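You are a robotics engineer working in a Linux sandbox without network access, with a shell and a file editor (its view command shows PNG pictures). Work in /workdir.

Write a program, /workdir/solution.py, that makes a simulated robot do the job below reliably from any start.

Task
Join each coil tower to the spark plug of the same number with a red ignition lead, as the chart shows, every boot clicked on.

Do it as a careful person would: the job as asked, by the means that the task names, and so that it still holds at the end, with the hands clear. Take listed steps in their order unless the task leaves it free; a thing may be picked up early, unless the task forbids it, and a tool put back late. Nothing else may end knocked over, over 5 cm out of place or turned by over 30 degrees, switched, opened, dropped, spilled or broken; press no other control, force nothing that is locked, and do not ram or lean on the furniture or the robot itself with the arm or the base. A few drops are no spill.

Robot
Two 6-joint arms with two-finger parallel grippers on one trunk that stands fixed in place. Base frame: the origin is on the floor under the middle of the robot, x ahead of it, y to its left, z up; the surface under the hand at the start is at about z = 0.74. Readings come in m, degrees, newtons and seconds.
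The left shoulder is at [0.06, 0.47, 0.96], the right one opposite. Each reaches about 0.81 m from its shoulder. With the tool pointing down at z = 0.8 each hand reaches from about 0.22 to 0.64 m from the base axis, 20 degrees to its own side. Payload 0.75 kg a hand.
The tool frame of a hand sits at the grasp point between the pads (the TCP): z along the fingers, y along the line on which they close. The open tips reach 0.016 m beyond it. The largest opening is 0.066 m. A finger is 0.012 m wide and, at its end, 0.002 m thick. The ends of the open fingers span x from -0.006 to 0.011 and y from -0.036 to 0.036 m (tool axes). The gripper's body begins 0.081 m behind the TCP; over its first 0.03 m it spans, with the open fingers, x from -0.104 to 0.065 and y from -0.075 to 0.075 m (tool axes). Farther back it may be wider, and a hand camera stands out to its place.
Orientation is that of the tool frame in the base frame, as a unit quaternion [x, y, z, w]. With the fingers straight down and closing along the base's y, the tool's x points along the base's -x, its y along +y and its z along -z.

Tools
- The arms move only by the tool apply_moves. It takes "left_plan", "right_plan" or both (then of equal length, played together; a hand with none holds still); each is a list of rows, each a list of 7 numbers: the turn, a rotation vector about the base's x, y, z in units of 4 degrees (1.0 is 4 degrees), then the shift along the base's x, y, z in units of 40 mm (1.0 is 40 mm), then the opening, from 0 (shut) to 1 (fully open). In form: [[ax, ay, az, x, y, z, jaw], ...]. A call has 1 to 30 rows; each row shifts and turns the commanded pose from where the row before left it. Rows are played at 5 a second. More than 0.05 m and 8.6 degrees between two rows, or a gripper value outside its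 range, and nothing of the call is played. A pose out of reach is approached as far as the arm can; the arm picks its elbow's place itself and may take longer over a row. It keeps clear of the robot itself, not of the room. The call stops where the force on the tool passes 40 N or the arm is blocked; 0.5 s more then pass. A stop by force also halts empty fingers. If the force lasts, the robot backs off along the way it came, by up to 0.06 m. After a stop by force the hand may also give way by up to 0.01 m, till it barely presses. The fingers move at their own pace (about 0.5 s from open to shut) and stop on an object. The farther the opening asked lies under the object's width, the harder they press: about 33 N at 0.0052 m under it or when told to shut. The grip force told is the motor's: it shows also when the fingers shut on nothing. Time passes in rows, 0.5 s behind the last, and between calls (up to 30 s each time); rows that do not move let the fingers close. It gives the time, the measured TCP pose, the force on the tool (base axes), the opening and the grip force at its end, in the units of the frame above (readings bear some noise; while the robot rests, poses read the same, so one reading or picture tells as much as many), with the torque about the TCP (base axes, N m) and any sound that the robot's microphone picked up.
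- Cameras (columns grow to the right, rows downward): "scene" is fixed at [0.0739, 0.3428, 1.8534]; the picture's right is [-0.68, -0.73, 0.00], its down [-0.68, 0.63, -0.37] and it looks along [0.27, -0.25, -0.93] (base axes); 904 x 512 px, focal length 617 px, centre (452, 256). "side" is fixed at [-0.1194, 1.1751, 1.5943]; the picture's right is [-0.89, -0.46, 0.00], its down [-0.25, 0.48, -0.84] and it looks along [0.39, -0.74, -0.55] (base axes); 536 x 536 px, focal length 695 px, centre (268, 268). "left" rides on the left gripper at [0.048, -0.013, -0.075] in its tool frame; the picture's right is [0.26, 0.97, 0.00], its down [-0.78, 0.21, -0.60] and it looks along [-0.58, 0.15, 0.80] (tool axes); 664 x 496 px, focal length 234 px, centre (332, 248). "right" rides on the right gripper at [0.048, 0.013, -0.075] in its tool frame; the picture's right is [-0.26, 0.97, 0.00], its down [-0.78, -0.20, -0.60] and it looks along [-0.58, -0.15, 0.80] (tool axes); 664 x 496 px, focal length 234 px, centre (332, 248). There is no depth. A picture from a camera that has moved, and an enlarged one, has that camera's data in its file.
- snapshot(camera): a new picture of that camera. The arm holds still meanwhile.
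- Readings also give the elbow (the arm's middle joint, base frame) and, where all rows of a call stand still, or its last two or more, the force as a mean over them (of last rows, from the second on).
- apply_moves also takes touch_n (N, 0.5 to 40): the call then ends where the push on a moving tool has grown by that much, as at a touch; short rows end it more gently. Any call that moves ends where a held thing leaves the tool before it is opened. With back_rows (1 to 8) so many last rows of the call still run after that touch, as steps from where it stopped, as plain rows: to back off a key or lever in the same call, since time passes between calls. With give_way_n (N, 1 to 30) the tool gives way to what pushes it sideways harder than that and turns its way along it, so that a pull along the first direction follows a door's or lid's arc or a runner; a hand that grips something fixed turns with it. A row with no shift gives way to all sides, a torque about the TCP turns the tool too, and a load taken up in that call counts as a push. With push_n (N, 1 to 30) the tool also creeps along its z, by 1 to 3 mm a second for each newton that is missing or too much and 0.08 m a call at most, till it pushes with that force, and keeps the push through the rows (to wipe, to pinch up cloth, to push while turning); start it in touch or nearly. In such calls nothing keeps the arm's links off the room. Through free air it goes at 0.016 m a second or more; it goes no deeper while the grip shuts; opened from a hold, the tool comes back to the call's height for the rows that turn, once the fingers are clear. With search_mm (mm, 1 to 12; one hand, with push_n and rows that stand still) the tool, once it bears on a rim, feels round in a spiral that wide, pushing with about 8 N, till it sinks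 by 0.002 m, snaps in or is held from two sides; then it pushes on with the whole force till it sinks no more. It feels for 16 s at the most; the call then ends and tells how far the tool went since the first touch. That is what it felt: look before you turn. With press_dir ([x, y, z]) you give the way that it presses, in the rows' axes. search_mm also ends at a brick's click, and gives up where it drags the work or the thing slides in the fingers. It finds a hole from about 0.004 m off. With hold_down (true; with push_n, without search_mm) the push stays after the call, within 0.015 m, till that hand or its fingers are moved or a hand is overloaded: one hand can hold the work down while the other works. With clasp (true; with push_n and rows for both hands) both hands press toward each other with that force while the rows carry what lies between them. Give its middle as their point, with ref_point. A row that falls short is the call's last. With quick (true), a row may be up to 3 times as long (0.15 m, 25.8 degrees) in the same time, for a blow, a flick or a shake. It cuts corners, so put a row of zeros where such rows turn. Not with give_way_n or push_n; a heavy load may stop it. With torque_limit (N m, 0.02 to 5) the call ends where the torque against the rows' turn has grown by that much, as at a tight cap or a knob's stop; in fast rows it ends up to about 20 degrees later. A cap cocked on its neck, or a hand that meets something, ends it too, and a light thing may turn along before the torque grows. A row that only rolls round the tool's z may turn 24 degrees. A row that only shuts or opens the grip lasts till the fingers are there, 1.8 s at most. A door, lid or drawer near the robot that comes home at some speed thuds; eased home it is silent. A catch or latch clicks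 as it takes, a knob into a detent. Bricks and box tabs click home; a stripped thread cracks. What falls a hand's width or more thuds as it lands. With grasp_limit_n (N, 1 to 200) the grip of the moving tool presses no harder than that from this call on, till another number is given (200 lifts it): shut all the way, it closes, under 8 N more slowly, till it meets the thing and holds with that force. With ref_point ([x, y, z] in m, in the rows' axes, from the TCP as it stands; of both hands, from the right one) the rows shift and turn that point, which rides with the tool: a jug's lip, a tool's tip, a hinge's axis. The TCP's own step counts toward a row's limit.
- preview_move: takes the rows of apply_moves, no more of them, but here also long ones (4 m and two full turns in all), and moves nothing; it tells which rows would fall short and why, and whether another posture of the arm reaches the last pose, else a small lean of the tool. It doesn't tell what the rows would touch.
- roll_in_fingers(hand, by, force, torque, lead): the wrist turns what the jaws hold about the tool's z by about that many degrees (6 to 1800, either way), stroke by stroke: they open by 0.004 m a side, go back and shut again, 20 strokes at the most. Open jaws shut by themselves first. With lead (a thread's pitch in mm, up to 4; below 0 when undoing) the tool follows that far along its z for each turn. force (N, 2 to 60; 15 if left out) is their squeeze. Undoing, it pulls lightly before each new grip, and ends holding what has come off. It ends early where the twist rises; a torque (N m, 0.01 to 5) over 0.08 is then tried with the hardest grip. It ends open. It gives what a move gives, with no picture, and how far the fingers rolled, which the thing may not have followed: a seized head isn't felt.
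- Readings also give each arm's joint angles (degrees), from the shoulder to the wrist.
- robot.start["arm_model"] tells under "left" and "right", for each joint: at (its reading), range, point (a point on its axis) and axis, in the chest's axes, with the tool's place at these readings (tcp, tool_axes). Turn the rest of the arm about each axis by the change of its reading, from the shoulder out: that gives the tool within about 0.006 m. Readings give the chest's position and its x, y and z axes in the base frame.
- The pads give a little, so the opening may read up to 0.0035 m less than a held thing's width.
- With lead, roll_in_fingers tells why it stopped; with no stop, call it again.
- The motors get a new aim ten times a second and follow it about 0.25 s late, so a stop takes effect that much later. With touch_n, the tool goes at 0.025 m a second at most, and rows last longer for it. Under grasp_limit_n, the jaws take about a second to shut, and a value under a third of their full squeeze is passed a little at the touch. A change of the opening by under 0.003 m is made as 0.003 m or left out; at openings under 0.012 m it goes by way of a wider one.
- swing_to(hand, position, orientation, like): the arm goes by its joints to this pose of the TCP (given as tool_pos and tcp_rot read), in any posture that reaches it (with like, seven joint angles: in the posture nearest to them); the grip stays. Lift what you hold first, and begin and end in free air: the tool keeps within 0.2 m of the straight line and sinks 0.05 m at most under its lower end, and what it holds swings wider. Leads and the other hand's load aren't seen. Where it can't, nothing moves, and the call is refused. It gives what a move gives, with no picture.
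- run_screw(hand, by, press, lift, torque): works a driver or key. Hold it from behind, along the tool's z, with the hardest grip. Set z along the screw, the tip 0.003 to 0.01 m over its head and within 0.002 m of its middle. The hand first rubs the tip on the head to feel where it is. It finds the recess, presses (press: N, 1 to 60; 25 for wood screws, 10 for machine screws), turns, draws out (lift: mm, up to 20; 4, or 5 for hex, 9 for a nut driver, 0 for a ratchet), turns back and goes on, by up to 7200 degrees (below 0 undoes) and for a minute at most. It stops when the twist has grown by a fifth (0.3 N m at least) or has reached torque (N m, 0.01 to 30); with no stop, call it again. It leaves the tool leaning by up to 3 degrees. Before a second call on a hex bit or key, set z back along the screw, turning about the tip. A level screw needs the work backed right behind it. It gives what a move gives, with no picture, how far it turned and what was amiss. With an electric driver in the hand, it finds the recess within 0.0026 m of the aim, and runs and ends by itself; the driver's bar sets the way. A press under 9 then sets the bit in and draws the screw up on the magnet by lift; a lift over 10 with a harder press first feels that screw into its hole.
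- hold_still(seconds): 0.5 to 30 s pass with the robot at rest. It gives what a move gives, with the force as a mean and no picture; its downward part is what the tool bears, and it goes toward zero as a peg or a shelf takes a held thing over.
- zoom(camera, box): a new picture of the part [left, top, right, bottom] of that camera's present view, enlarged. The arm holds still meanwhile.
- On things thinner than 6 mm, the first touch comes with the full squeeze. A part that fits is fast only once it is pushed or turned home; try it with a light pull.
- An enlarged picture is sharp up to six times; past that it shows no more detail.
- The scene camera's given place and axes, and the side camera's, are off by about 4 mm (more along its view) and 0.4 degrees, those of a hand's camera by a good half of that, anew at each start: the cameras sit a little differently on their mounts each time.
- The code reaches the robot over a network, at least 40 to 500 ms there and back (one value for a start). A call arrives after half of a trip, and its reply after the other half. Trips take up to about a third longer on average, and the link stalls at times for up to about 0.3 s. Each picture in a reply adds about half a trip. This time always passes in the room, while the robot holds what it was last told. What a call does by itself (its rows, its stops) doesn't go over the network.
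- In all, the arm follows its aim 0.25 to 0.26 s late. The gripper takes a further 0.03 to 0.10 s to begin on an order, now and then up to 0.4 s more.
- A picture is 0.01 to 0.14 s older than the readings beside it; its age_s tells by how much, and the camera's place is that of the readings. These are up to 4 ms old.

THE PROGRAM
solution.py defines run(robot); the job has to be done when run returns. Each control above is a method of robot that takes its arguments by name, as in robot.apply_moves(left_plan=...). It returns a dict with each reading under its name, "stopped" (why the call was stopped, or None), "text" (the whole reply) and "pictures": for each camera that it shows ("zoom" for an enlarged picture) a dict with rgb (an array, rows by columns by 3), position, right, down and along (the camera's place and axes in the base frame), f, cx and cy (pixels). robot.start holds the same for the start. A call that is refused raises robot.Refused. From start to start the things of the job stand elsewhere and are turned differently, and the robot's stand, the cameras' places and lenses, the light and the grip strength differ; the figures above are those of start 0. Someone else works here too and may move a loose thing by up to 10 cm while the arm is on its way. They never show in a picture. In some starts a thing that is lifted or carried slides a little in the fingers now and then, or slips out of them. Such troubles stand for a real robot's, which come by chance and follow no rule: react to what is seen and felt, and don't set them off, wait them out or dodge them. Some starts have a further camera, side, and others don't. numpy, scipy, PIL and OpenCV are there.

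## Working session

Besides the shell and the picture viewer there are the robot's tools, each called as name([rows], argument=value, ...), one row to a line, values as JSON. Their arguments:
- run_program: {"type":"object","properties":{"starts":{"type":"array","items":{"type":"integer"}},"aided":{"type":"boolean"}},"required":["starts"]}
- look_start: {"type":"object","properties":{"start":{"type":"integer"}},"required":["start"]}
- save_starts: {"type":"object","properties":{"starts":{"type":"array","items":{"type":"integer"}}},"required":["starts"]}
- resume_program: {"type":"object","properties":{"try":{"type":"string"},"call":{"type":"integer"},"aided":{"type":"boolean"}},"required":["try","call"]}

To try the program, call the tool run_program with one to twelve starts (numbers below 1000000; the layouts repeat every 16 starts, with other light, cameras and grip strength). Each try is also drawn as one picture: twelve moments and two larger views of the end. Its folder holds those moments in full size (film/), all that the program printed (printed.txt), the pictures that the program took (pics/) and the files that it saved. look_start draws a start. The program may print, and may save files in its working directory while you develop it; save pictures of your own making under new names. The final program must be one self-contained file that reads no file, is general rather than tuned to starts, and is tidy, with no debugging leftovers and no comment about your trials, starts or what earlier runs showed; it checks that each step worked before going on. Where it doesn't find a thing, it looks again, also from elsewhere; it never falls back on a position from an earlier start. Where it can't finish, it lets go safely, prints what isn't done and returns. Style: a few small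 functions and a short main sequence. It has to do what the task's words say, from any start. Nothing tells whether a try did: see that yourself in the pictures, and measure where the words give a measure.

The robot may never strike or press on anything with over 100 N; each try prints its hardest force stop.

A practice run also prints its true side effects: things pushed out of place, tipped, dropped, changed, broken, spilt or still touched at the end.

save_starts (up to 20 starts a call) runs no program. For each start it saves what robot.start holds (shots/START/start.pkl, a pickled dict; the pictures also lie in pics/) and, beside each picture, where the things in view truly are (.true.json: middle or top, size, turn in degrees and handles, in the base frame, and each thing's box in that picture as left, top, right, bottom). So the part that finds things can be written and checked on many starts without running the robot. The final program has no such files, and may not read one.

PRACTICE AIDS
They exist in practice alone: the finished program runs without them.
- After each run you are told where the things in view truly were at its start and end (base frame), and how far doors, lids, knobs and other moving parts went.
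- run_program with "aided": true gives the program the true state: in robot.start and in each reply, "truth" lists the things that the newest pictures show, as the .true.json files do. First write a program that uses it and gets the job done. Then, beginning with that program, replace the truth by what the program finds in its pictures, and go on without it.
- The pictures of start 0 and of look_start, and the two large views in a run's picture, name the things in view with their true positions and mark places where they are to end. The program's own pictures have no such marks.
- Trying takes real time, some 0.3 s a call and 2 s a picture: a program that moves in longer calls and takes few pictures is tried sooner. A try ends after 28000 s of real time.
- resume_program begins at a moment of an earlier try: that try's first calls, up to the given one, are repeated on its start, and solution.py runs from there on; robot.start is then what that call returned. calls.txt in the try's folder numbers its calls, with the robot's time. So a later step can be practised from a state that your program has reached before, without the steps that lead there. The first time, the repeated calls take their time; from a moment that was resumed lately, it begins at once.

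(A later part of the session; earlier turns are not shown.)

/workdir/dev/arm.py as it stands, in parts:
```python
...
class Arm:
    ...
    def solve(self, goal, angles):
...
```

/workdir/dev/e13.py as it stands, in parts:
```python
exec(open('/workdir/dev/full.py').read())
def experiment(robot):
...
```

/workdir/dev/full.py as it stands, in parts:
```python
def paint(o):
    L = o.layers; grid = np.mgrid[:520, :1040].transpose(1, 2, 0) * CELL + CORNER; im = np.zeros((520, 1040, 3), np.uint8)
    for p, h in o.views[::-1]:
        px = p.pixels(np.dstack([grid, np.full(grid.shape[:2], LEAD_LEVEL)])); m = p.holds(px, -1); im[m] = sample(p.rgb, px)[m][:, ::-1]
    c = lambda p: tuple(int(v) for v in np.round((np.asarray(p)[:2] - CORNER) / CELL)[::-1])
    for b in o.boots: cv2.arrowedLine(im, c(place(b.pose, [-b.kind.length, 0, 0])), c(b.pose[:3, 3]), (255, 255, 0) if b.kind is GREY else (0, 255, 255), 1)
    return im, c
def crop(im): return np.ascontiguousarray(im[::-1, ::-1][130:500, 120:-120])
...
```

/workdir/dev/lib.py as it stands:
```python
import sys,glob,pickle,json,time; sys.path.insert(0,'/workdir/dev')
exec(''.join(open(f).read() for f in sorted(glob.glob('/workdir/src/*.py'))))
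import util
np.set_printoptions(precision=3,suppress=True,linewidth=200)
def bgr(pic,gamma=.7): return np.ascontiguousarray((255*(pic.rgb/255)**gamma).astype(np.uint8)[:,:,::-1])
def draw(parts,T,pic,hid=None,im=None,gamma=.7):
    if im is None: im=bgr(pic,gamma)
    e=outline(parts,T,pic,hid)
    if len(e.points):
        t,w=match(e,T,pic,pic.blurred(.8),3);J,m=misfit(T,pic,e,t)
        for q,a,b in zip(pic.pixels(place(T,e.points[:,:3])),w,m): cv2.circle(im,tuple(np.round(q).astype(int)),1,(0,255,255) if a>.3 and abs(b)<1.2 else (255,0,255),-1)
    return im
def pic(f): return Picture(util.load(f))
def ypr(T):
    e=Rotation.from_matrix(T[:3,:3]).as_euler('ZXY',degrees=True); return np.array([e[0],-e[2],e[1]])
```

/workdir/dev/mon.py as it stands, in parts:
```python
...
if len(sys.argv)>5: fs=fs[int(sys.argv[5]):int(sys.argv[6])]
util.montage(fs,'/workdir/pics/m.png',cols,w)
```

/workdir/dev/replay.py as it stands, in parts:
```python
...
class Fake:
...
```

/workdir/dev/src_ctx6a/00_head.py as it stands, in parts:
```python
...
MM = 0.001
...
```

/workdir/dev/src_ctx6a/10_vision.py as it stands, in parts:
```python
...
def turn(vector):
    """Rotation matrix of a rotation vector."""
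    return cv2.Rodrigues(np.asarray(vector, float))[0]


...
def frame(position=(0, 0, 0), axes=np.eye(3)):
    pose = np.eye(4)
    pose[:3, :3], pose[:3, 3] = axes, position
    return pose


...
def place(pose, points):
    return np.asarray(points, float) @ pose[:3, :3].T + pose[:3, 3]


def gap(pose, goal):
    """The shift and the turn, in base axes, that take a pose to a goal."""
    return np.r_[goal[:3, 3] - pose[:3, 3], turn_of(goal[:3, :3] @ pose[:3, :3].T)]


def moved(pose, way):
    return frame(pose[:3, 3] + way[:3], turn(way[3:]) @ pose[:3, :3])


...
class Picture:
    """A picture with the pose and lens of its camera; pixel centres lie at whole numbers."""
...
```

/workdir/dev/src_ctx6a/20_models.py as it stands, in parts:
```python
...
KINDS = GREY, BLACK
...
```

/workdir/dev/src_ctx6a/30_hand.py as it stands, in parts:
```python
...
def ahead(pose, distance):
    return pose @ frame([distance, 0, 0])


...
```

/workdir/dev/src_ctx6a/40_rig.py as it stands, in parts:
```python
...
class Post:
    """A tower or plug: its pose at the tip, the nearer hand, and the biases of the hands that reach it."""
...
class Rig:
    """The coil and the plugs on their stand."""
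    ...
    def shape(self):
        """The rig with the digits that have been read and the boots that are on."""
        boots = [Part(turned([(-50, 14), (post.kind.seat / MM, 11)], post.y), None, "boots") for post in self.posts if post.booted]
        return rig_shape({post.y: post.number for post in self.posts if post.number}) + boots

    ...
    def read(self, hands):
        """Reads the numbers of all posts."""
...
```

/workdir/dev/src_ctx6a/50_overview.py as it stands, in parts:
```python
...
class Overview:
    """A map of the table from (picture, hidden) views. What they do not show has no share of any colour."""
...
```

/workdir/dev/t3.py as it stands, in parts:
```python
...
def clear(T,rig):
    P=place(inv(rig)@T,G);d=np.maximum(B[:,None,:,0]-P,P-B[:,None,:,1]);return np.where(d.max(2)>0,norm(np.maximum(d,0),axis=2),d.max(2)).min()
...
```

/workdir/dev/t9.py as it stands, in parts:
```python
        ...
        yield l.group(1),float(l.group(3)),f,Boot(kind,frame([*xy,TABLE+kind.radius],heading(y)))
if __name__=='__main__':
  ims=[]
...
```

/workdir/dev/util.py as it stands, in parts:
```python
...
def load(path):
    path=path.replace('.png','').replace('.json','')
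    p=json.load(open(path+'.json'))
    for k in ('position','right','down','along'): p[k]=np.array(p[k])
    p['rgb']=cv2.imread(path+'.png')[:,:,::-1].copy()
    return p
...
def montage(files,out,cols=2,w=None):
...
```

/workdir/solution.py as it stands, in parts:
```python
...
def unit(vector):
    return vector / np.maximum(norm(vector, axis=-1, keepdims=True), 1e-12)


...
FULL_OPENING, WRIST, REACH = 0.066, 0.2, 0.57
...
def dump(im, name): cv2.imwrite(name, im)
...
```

```bash
cd /workdir/dev && cat > t11.py <<'E'
exec(open('/workdir/dev/lib.py').read())
def chain(model,q):
    pose,axes,points=np.eye(4),[],[]
    for axis,point,angle in zip(np.array(model['axis']),np.array(model['point']),np.radians(q-model['at'])):
        axes.append(pose[:3,:3]@axis); points.append(place(pose,point)); pose=pose@frame(point,turn(axis*angle))@frame(-point)
    pose=pose@frame(model['tcp']); axes=np.array(axes)
    return np.c_[np.cross(axes,pose[:3,3]-points),axes].T
def design(o,model):
    J=chain(model[o['hand']],o['q']); R=o['read'][:3,:3]
    tool=np.zeros((6,6)); tool[:3,:3]=R; tool[3:,3:]=R
    shift=np.eye(6)
    return np.c_[J,tool,shift]
sq=float(sys.argv[1]); st=float(sys.argv[2]); ss=float(sys.argv[3])
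prior=np.r_[np.radians([sq]*7),[st*MM]*3,np.radians([st/6]*3),[ss*MM]*3,np.radians([ss/10]*3)]+1e-9
noise=np.r_[[1.5*MM]*3,np.radians([.4]*3)]
A0=[];A1=[];R0=[]
for s in (48,49,51,54,58,60,62,63):
    out,model=pickle.load(open(f'obs_027_start{s}.pkl','rb'))
    for hand in('left','right'):
        S=[o for o in out if o['what']=='sight' and o['hand']==hand and o['share']>.4]
        D=np.concatenate([design(o,model)/noise[:,None] for o in S]); y=np.concatenate([gap(o['read'],o['true'])/noise for o in S])
        x=np.linalg.solve(D.T@D+np.diag(1/prior**2),D.T@y); res=((y-D@x).reshape(-1,6)*noise)
        R0.append(res)
        if len(sys.argv)>4: print(s,hand,'dq',np.degrees(x[:7]).round(1),'res',(res[:,:3].std(0)*1e3).round(1),np.degrees(res[:,3:].std(0)).round(1))
        for o in out:
            if o['what']=='lying' and o['hand']==hand and o['share']>.7:
                new=moved(o['read'],design(o,model)@x); fit=new@inv(o['pose'])@o['fit']; h=.022 if o['kind']=='tower' else .03
                e0=(ahead(o['fit'],-h)-ahead(o['guess'],-h))[:3,3]*1e3; e1=(ahead(fit,-h)-ahead(o['guess'],-h))[:3,3]*1e3
                A0.append(e0);A1.append(e1)
                if len(sys.argv)>4 and s==54: print('   ',o['guess'][:2,3],e0.round(),e1.round())
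A0=np.array(A0);A1=np.array(A1);R0=np.concatenate(R0)
print(len(A0),'old',np.sqrt((A0**2).mean(0)).round(1),np.abs(A0).max(0).round(),'new',np.sqrt((A1**2).mean(0)).round(1),np.abs(A1).max(0).round(),'res',(R0[:,:3].std(0)*1e3).round(1),np.degrees(R0[:,3:].std(0)).round(2))
E
python3 t11.py 2 2 3 v; for a in "2 0 0" "2 0 3" "2 3 0" "1 2 3" "3 1 1" "1 0 5"; do python3 t11.py $a; done
```

```text
48 left dq [-0.  -0.8  0.   0.7  1.8 -0.5  2.9] res [0.3 0.2 0.4] [0.1 0.1 0.1]
48 right dq [ 1.2  0.3  0.  -0.4 -1.7  0.2 -3.3] res [0.2 0.4 0.1] [0.  0.1 0.1]
49 left dq [-0.5 -1.4  0.   1.8  1.9 -2.4  3.1] res [0.8 0.3 0.7] [0.1 0.1 0.1]
49 right dq [ 0.4  0.6  0.  -0.6 -1.   0.7 -4.8] res [0.9 0.4 0.6] [0.1 0.2 0.1]
51 left dq [-0.2 -0.   0.   0.3 -0.7 -0.1 -0. ] res [0.9 0.1 0.4] [0.1 0.1 0.1]
51 right dq [-0.5  0.7  0.  -1.1  0.7  1.7  0.3] res [0.6 0.5 0.6] [0.1 0.1 0.1]
54 left dq [-0.2 -0.3  0.   0.7 -0.7  0.   4.8] res [0.4 0.4 0.3] [0.1 0.1 0.1]
    [0.445 0.148] [ 3. -2. -0.] [ 0. -2. -1.]
    [ 0.434 -0.003] [-3. -2.  2.] [-2. -3.  3.]
    [0.464 0.209] [ 4. -2.  2.] [-1. -2.  1.]
    [0.333 0.242] [-5. -4. -0.] [-3. -4.  1.]
54 right dq [ 0.6 -0.7  0.   0.8  1.9 -3.5  1. ] res [0.6 0.3 0.2] [0.  0.1 0.1]
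    [ 0.435 -0.048] [-1.  1.  2.] [1. 2. 1.]
    [ 0.392 -0.143] [-4.  2.  8.] [-2.  2.  5.]
    [ 0.483 -0.375] [-21.  18.   6.] [-2.  4.  6.]
    [ 0.475 -0.357] [-19.  22.   3.] [-1.  6.  4.]
    [ 0.528 -0.474] [-14.   6.  -3.] [0. 4. 0.]
58 left dq [-1.6  0.1  0.  -0.5  4.8  1.6  2.4] res [0.2 0.2 0.5] [0.1 0.1 0.1]
58 right dq [ 0.8  0.2  0.  -0.2 -2.6  1.  -0.7] res [0.2 0.3 0.2] [0.1 0.1 0.1]
60 left dq [ 0.   0.2  0.  -0.   0.2  0.5  2.6] res [0.2 0.3 0.2] [0.1 0.  0. ]
60 right dq [-1.2  0.   0.  -0.   2.3  2.5 -0.1] res [0.6 0.4 0.3] [0.1 0.1 0.1]
62 left dq [ 2.3 -1.5  0.  -0.5 -3.6  0.3 -2.2] res [ 1.6 14.3  3.1] [0.2 1.2 0.1]
62 right dq [ 0.4 -0.5  0.   0.7  0.  -1.7  1.9] res [0.4 0.2 0.3] [0.1 0.1 0.1]
63 left dq [-0.7  0.4  0.  -0.3 -0.9  1.2 -0. ] res [1.  0.3 0.3] [0.1 0.1 0.1]
63 right dq [-0.2 -0.   0.  -1.   2.3 -0.4  2.6] res [0.7 0.4 0.6] [0.1 0.1 0.2]
83 old [4.2 4.  3.5] [21. 22. 15.] new [2.6 4.3 3.1] [ 8. 21. 14.] res [0.8 5.6 1.3] [0.11 0.47 0.1 ]
83 old [4.2 4.  3.5] [21. 22. 15.] new [3.9 4.8 3.2] [12. 26. 16.] res [1.7 5.9 1.4] [0.13 0.5  0.12]
83 old [4.2 4.  3.5] [21. 22. 15.] new [2.4 4.9 3.2] [ 6. 28. 16.] res [0.7 5.8 1.3] [0.1  0.49 0.1 ]
83 old [4.2 4.  3.5] [21. 22. 15.] new [4.  4.2 3. ] [12. 18. 13.] res [1.  5.6 1.4] [0.11 0.47 0.11]
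83 old [4.2 4.  3.5] [21. 22. 15.] new [2.7 4.3 3.1] [ 8. 21. 14.] res [0.8 5.6 1.3] [0.12 0.47 0.11]
83 old [4.2 4.  3.5] [21. 22. 15.] new [3.3 4.7 3.2] [10. 24. 16.] res [1.2 5.8 1.3] [0.1  0.49 0.11]
83 old [4.2 4.  3.5] [21. 22. 15.] new [2.3 5.  3.2] [ 5. 28. 15.] res [0.6 5.8 1.2] [0.13 0.48 0.11]
```

```bash
cd /workdir && grep "^sight" runs/027_start62/trace.txt | sed 's/  */ /g' | cut -c1-150 | head -26;  grep -A22 "^aim 74" runs/027_start62/trace.txt | sed 's/  */ /g' | cut -c1-100
```

```text
sight 1 165 0.28 [ 2.6 -8.8 -4.1] [ 5.4 -2.2 -2.8] [1. 0.53 0.45 0.33] [0. 0. 0.] [0. 0. 0.] [-0.7 22.7 -0.2]
sight 2 165 0.26 [ 4.1 -6.9 -4. ] [ 4.9 -2.2 -2.8] [0.99 0.53 0.43 0.33] [0. 0. 0.] [0. 0. 0.] [ 0. 21.5 0.7]
sight 3 165 0.24 [-5.6 32.5 -7.3] [ 2.8 -0.4 -5.3] [0.16 0.21 0.16 0.94] [0. 0. 0.] [0. 0. 0.] [ 0.8 21.4 0.4]
sight 4 125 0.24 [-0. -8.8 -3.7] [ 3.5 -1.6 -4.3] [0.46 0.78 1. 0.3 ] [0. 0. 0.] [0. 0. 0.] [-0.4 22.6 -0.6]
sight 5 125 0.22 [-4.5 32.3 -4.2] [ 3.2 -0.9 -4.5] [0.99 0.55 0.45 0.4 ] [0. 0. 0.] [0. 0. 0.] [-0.1 21.6 0.2]
sight 6 125 0.51 [ 1.8 -8.5 -5.5] [ 6.9 -3. -1.2] [0.45 0.85 1. 0.36] [0. 0. 0.] [0. 0. 0.] [ 0.2 21.6 0.3]
sight 7 85 0.61 [-0.5 -1. -0.3] [-0.5 -0.2 -0.1] [0.52 0.99 0.69 0.31] [-3. 16.6 1.8] [ 1.4 -2.9 -6.9] [-0.5 23.1 -0.5]
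sight 8 45 0.55 [ 1.1 9.2 -2.9] [-0.3 2. 0. ] [ 0.08 0.01 -0. -0.07] [-2.7 17.1 1.9] [ 1.5 -3.1 -6.4] [ 0.3 21.8 -0.2]
sight 9 45 0.54 [ 1.8 9.5 -2.9] [0. 2.2 0.1] [-0. 0.03 0.03 -0.02] [-2.7 17.1 1.9] [ 1.5 -3.1 -6.4] [ 0.1 21.6 0.7]
sight 10 45 0.62 [-0.2 9.6 -1.4] [-0.4 0.3 0. ] [0.07 0.03 0.02 0.07] [-2.7 17.1 1.9] [ 1.5 -3.1 -6.4] [-0. 22.4 -0.6]
sight 11 -35 0.6 [ 6.6 19.8 -6.6] [-0.2 2.1 -0.1] [0.02 0.01 0.01 0.01] [-2.7 17.1 1.9] [ 1.5 -3.1 -6.4] [ -0.1 30. -13.5]
sight 12 -35 0.59 [ 7.6 18.3 -5.6] [0. 2.4 0. ] [0.01 0.01 0.01 0.02] [-2.7 17.1 1.9] [ 1.5 -3.1 -6.4] [ 0.2 29.8 -13.3]
sight 13 -35 0.58 [ 4.7 19.1 -3.8] [-0.6 0.2 -0.2] [0. 0.01 0.01 0.01] [-2.7 17.1 1.9] [ 1.5 -3.1 -6.4] [ -0.3 30.4 -15.1]
sight 14 -80 0.57 [ 9.9 24.3 -7.9] [-0.5 1.8 0.1] [0.01 0.01 0.01 0.02] [-2.7 17.1 1.9] [ 1.5 -3.1 -6.4] [ -0.2 30.1 -25.7]
sight 15 -80 0.71 [ 8.7 41.7 -2.3] [-0.1 -0.9 -0.1] [0.48 0.95 0.72 0.2 ] [-2.7 17.1 1.9] [ 1.5 -3.1 -6.4] [ 0.2 29.9 -25.2]
sight 16 -170 0.72 [ 3.9 -0.3 -1.9] [ 0.6 -0.7 -2.5] [0.25 0.18 0.25 0.96] [0. 0. 0.] [0. 0. 0.] [ 0.2 22.7 0.1]
sight 17 -125 0.63 [0.6 0.1 0.2] [ 0.1 -0.2 0. ] [0.41 0.65 0.96 0.24] [-4.2 -0. 1.2] [ 2.5 -0.7 -0.6] [-0.5 21.8 -0.3]
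sight 18 -80 0.65 [ 0.2 -0.1 -0.2] [ 0. -0. 0.] [0.48 0.95 0.66 0.19] [-4.8 -0. 0.8] [ 2.5 -0.9 -0.7] [-0.3 22. -0.2]
sight 19 -35 0.77 [ 0.5 -0. -0.4] [ 0.2 0.4 -0.1] [0.94 0.38 0.31 0.15] [-5. 0.1 0.9] [ 2.5 -0.9 -0.8] [ 0. 21.7 5.8]
sight 20 45 0.72 [ 1.9 -1.1 -1.1] [-0.5 0.1 -0.3] [0.54 0.99 0.71 0.25] [-5.3 0.4 1.7] [ 2.5 -0.6 -1. ] [ 0. 30. 21.8]
sight 21 165 0.78 [-9.5 -1.8 2.3] [ 0.7 1.1 -0.2] [0.13 0.22 0.21 0.99] [-11.6 -24.9 2.7] [ 1.7 -4. -6.2] [-0.5 22.8 -0.8]
sight 22 125 0.68 [ 0.8 0.2 -0. ] [-0.1 0.1 0.3] [1. 0.49 0.41 0.21] [ -1.6 -22.6 1.4] [ 1.8 -2.8 -7. ] [ 0.2 21.6 0.4]
sight 23 85 0.69 [-0. 0. 0.1] [-0.2 -0.2 0.1] [0.44 0.79 0.99 0.35] [ -2.3 -22.7 1.5] [ 1.5 -2.7 -6.9] [-0.1 22. 0.4]
sight 24 45 0.67 [ 0.1 -0.7 -0.7] [-0.3 -0.3 0.1] [0.51 1. 0.72 0.28] [ -2.4 -22.9 1.2] [ 1.4 -2.9 -6.7] [-0.3 22.1 0.1]
sight 25 -35 0.74 [ 4.6 3. -1.4] [ 0.3 -0.5 -0.2] [0.91 0.36 0.33 0.13] [ -2.6 -22.6 1.6] [ 1.3 -3.2 -6.3] [ 0.6 29.6 -13.8]
sight 26 -80 0.75 [ 3.6 0.3 -0.9] [-0.2 -0.5 -0.1] [0.49 0.94 0.7 0.18] [ -7.4 -25.3 2.4] [ 1.5 -3.6 -6.6] [ 0.2 30.3 -25.8]
aim 74 plug 1 0.06 [-0.4 -0.5 -0.6] [ 0. -0. -0.]
 push 597 2 [ 5.7 -1.7 -0.3] [ -0.3 0.1 -18.1] [-5.1 4.2 0.6] 0.0168 
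 push 598 4 [ 5.9 -2. -0.2] [ -0.3 0.1 -18. ] [-9.3 4.9 -0.3] 0.0168 
 push 599 6 [ 6.1 -2.5 -0.1] [ -0.5 0.1 -17.8] [-9.9 3.6 0.9] 0.0168 
 push 600 8 [ 7. -3. 0.2] [ -0.4 0.2 -18. ] [-10.5 1.7 -0.9] 0.0168 
 push 601 10 [ 7.4 -3.3 0. ] [ -0.3 0.2 -18.1] [-8.9 -1.8 -2.9] 0.0168 
 push 602 12 [ 8.1 -3.7 0.2] [ -0.5 0.4 -18. ] [-15. 4.1 -1.5] 0.0168 
 push 603 14 [13.5 -2.9 2.1] [ -0.7 0.9 -18.3] [-13.2 1. -3.4] 0.0171 
 push 604 16 [16.5 -3.5 2.1] [ -0.6 0.5 -18.3] [-16.7 3.5 -2. ] 0.0168 
 push 605 18 [19.9 -3.6 1.6] [ -0.3 0.6 -18.5] [-20.3 2.3 -1.7] 0.0168 
 push 606 20 [20.6 -4.3 1.6] [ -0.7 0.5 -17.8] [-26.4 8.3 1.2] 0.0168 
 push 607 22 [21.1 -4.4 1.3] [ -0.4 0.4 -17.8] [-27.3 8.5 0.3] 0.0168 
 push 608 24 [21.5 -4.5 1.2] [ -0.9 0.4 -17.7] [-25.3 4.5 -0.9] 0.0168 
 push 609 26 [22.1 -4.8 1. ] [ -0.8 0.4 -17.8] [-28. 9. -0.2] 0.0168 
 push 610 28 [22.6 -4.9 1. ] [ -0.7 0.4 -17.6] [-31.8 12. -1.1] 0.0168 
 push 611 30 [22.4 -5.2 1.2] [ -0.7 0.4 -17.6] [-30. 10.7 -1.3] 0.0168 
 push 612 32 [22.6 -5.4 1.2] [ -0.9 0.4 -17.7] [-28.4 8.1 -0.8] 0.0168 
 push 613 34 [24.2 -5. 1.1] [ -0.8 0.7 -17.8] [-27.9 9.5 -2.6] 0.0168 
 push 614 36 [26.5 -5.2 1.2] [ -1.1 1. -17.9] [-26.7 8. -5.1] 0.0168 
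 push 615 38 [30.1 -5.1 1.1] [ -1.2 1.4 -17.8] [-31. 12.6 -5. ] 0.0168 snap
STOP 616 stopped in row 2 (left hand): the force on the tool passed its limit at 40 N (the readings 
 push 617 0 [29.2 -4. 1.7] [ -1.1 0.9 -17.3] [-5.8 7.8 -0.5] 0.0168 
```

```bash
cd /workdir/dev && cat > t12.py <<'E'
exec(open('/workdir/dev/lib.py').read())
def bend(pose,side):
    way=place(pose,[0,0,-WRIST])-[.06,.47*side,.96]; out=unit(way*[1,1,0])
    fore=np.arctan2(-way[2],way@out)+np.arccos(min(1,norm(way)/.606))
    return np.degrees(np.arctan2(-pose[2,2],pose[:3,2]@out)-fore)
rows=[]
for s in (48,49,51,54,58,60,62,63):
    log,st=pickle.load(open(f'/workdir/runs/027_start{s}/log.pkl','rb'))
    for i,(n,kw,r) in enumerate(log):
        if n!='apply_moves': continue
        h='left' if 'left_plan' in kw else 'right'; T=frame(r[h+'_tool_pos'],Rotation.from_quat(r[h+'_tcp_rot']).as_matrix()); q=r[h+'_joint angles']
        b=bend(T,1 if h=='left' else -1); t=np.degrees(np.arctan2(np.sin(np.radians(q[5]))*np.cos(np.radians(q[4])),np.cos(np.radians(q[5]))))
        rows.append((s,i,b,t,q[4],q[5],'out of reach' in r['text']))
R=np.array(rows,float); print('err',np.abs(R[:,2]-R[:,3]).max())
for s in np.unique(R[:,0]):
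    r=R[R[:,0]==s]; print(s,'minbend',r[:,2].min().round(),'maxroll',np.abs(r[:,4]).max(),'n<8',(r[:,2]<8).sum(),'oor',r[r[:,6]>0][:,1].astype(int)[:12])
E
python3 t12.py
cat > t13.py <<'E'
from replay import *
import cv2
run=sys.argv[1]; maps=[]
def hook(ns,r,what,*a):
    if what=='view': raise SystemExit if False else StopIteration if False else None
r=Fake(run); ns={}; exec(open(r.run+'/solution.py').read(),ns); ns['note']=lambda *a:None
O=ns['Overview']; init=O.__init__
def new(s,views,rig):
    init(s,views,rig); maps.append((len(r.log),[(dict(rgb=p.rgb.astype(np.uint8),pose=p.pose,f=p.f,centre=p.centre),h) for p,h in views],rig.pose,[(p.y,p.booted,p.number) for p in rig.posts],[(b.kind.name,b.pose) for b in s.boots],{k:v for k,v in next(e[2] for e in r.log[::-1] if e[0]=='apply_moves').items() if 'tool_pos' in k or 'tcp_rot' in k}))
O.__init__=new
with contextlib.suppress(Done), contextlib.redirect_stdout(io.StringIO()): ns['real_run'](r)
pickle.dump(maps,open(f'/tmp/maps_{run}.pkl','wb')); print(run,[(m[0],len(m[1]),len(m[4])-sum(not b for _,b,_ in m[3])) for m in maps if len(m[4])!=sum(not b for _,b,_ in m[3]) or len(m[1])>4])
E
for s in 49 54 58 62 63 60; do echo 027_start$s; done | OMP_NUM_THREADS=1 xargs -P2 -n1 timeout 560 python3 t13.py 2>&1 | tail -20 | cut -c1-700
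```

```text
err 1.5354814613257268
48.0 minbend 14.0 maxroll 54.6 n<8 0 oor []
49.0 minbend -5.0 maxroll 142.1 n<8 5 oor []
51.0 minbend 2.0 maxroll 75.4 n<8 7 oor []
54.0 minbend -1.0 maxroll 176.8 n<8 17 oor [573 575 576 577 579 581 582 584 585 586 587 588]
58.0 minbend -4.0 maxroll 121.0 n<8 7 oor [295 296 297]
60.0 minbend 8.0 maxroll 67.2 n<8 0 oor []
62.0 minbend 14.0 maxroll 62.8 n<8 0 oor []
63.0 minbend 6.0 maxroll 43.3 n<8 4 oor []
027_start54 [(137, 4, 2), (159, 4, 2), (220, 4, -1), (226, 6, 0), (414, 4, 1), (437, 4, -1), (443, 6, 0), (459, 4, -1), (465, 6, -1), (469, 4, -1), (483, 4, -1), (489, 6, -1), (493, 4, -1), (507, 4, -1), (513, 6, -1), (517, 4, -1), (531, 4, -1), (537, 6, -1), (541, 4, -1), (555, 4, -1), (561, 6, -1), (565, 4, -1), (690, 4, 1), (696, 4, 1), (702, 4, 1), (717, 4, 1)]
027_start49 [(230, 4, -1), (238, 6, 0), (261, 4, -1), (269, 6, 0), (310, 4, -1), (318, 6, 0), (359, 4, -1), (367, 6, 0)]
027_start62 [(364, 4, -1), (370, 6, -1)]
027_start58 [(283, 4, -1), (289, 6, -1), (293, 4, -1), (309, 4, -1), (315, 6, -1), (319, 4, -1), (335, 4, -1), (341, 6, -1), (369, 4, -1), (375, 6, -1), (379, 4, -1)]
027_start60 []
027_start63 [(103, 4, -1), (109, 6, -1), (113, 4, 2), (134, 4, -1), (140, 6, -1), (144, 4, 2), (166, 4, -1), (172, 6, -1), (176, 4, 2), (198, 4, -1), (204, 6, -1), (208, 4, 3), (230, 4, -1), (236, 6, -1), (240, 4, 3), (262, 4, -1), (268, 6, -1), (272, 4, 3), (294, 4, -1), (300, 6, -1), (304, 4, 3), (326, 4, -1), (332, 6, -1), (336, 4, 4), (352, 4, -1), (358, 6, -1), (362, 4, 2)]
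```

```bash
cd /workdir/dev && cat > t14.py <<'E'
exec(open('/workdir/dev/lib.py').read()); exec(open('/workdir/dev/full.py').read().split('S = {')[0])
def note(*a):
    if a[0]=='boot': SC.append(round(float(a[3].max()),2))
SC=[]
class R: pass
def build(m):
    call,vs,pose,posts,boots,rd=m; views=[]
    for d,h in vs:
        p=Picture.__new__(Picture); p.rgb=d['rgb'].astype(np.float32); p.size=np.array(p.rgb.shape[1::-1]); p.f,p.centre,p.pose=d['f'],d['centre'],d['pose']; views.append((p,h))
    rig=Rig(); rig.pose=pose; H=R(); H.shoulder=np.zeros(3)
    rig.posts=[Post(k,y,pose,[H]) for k in KINDS for y in k.posts]
    for p,(y,b,n) in zip(rig.posts,posts): p.booted,p.number=b,n
    return Overview(views,rig),rig
if __name__=='__main__':
    ims=[]
    for a in sys.argv[1:]:
        s,c=a.split(':'); m=[m for m in pickle.load(open(f'/tmp/maps_027_start{s}.pkl','rb')) if m[0]==int(c)][0]
        SC.clear(); o,rig=build(m); im,_=paint(o); im=crop(im)[40:,90:-90].copy(); cv2.putText(im,a,(3,14),0,.5,(0,255,255),1); ims.append(im); print(a,SC,[(b.kind.name[0],*b.pose[:2,3].round(2)) for b,s in zip(o.boots,SC) if s<.7])
    util.montage(ims,'/workdir/pics/m.png',3,620)
E
python3 t14.py 54:137 54:220 54:459 54:690 49:230 62:364 58:283 63:103 63:352 | sed 's/np.float64//g'
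```

```text
54:137 [1.0, 1.0, 1.0, 1.0, 1.0, 0.99, 0.96, 0.39, 0.38] [('t', (0.21), (-0.16)), ('t', (0.2), (-0.1))]
54:220 [1.0, 1.0, 1.0, 0.96, 0.83] []
54:459 [1.0, 0.95, 0.9] []
54:690 [1.0, 1.0, 0.49, 0.47, 0.36] [('t', (0.42), (-0.23)), ('t', (0.42), (-0.15)), ('t', (0.42), (-0.16))]
49:230 [1.0, 1.0, 0.99, 0.96, 0.94] []
62:364 [1.0, 0.99, 0.99, 0.96] []
58:283 [1.0, 0.99, 0.98, 0.98, 0.9, 0.77] []
63:103 [1.0, 1.0, 1.0, 0.98, 0.98, 0.92] []
63:352 [1.0, 1.0, 1.0, 1.0, 0.97, 0.92] []
```

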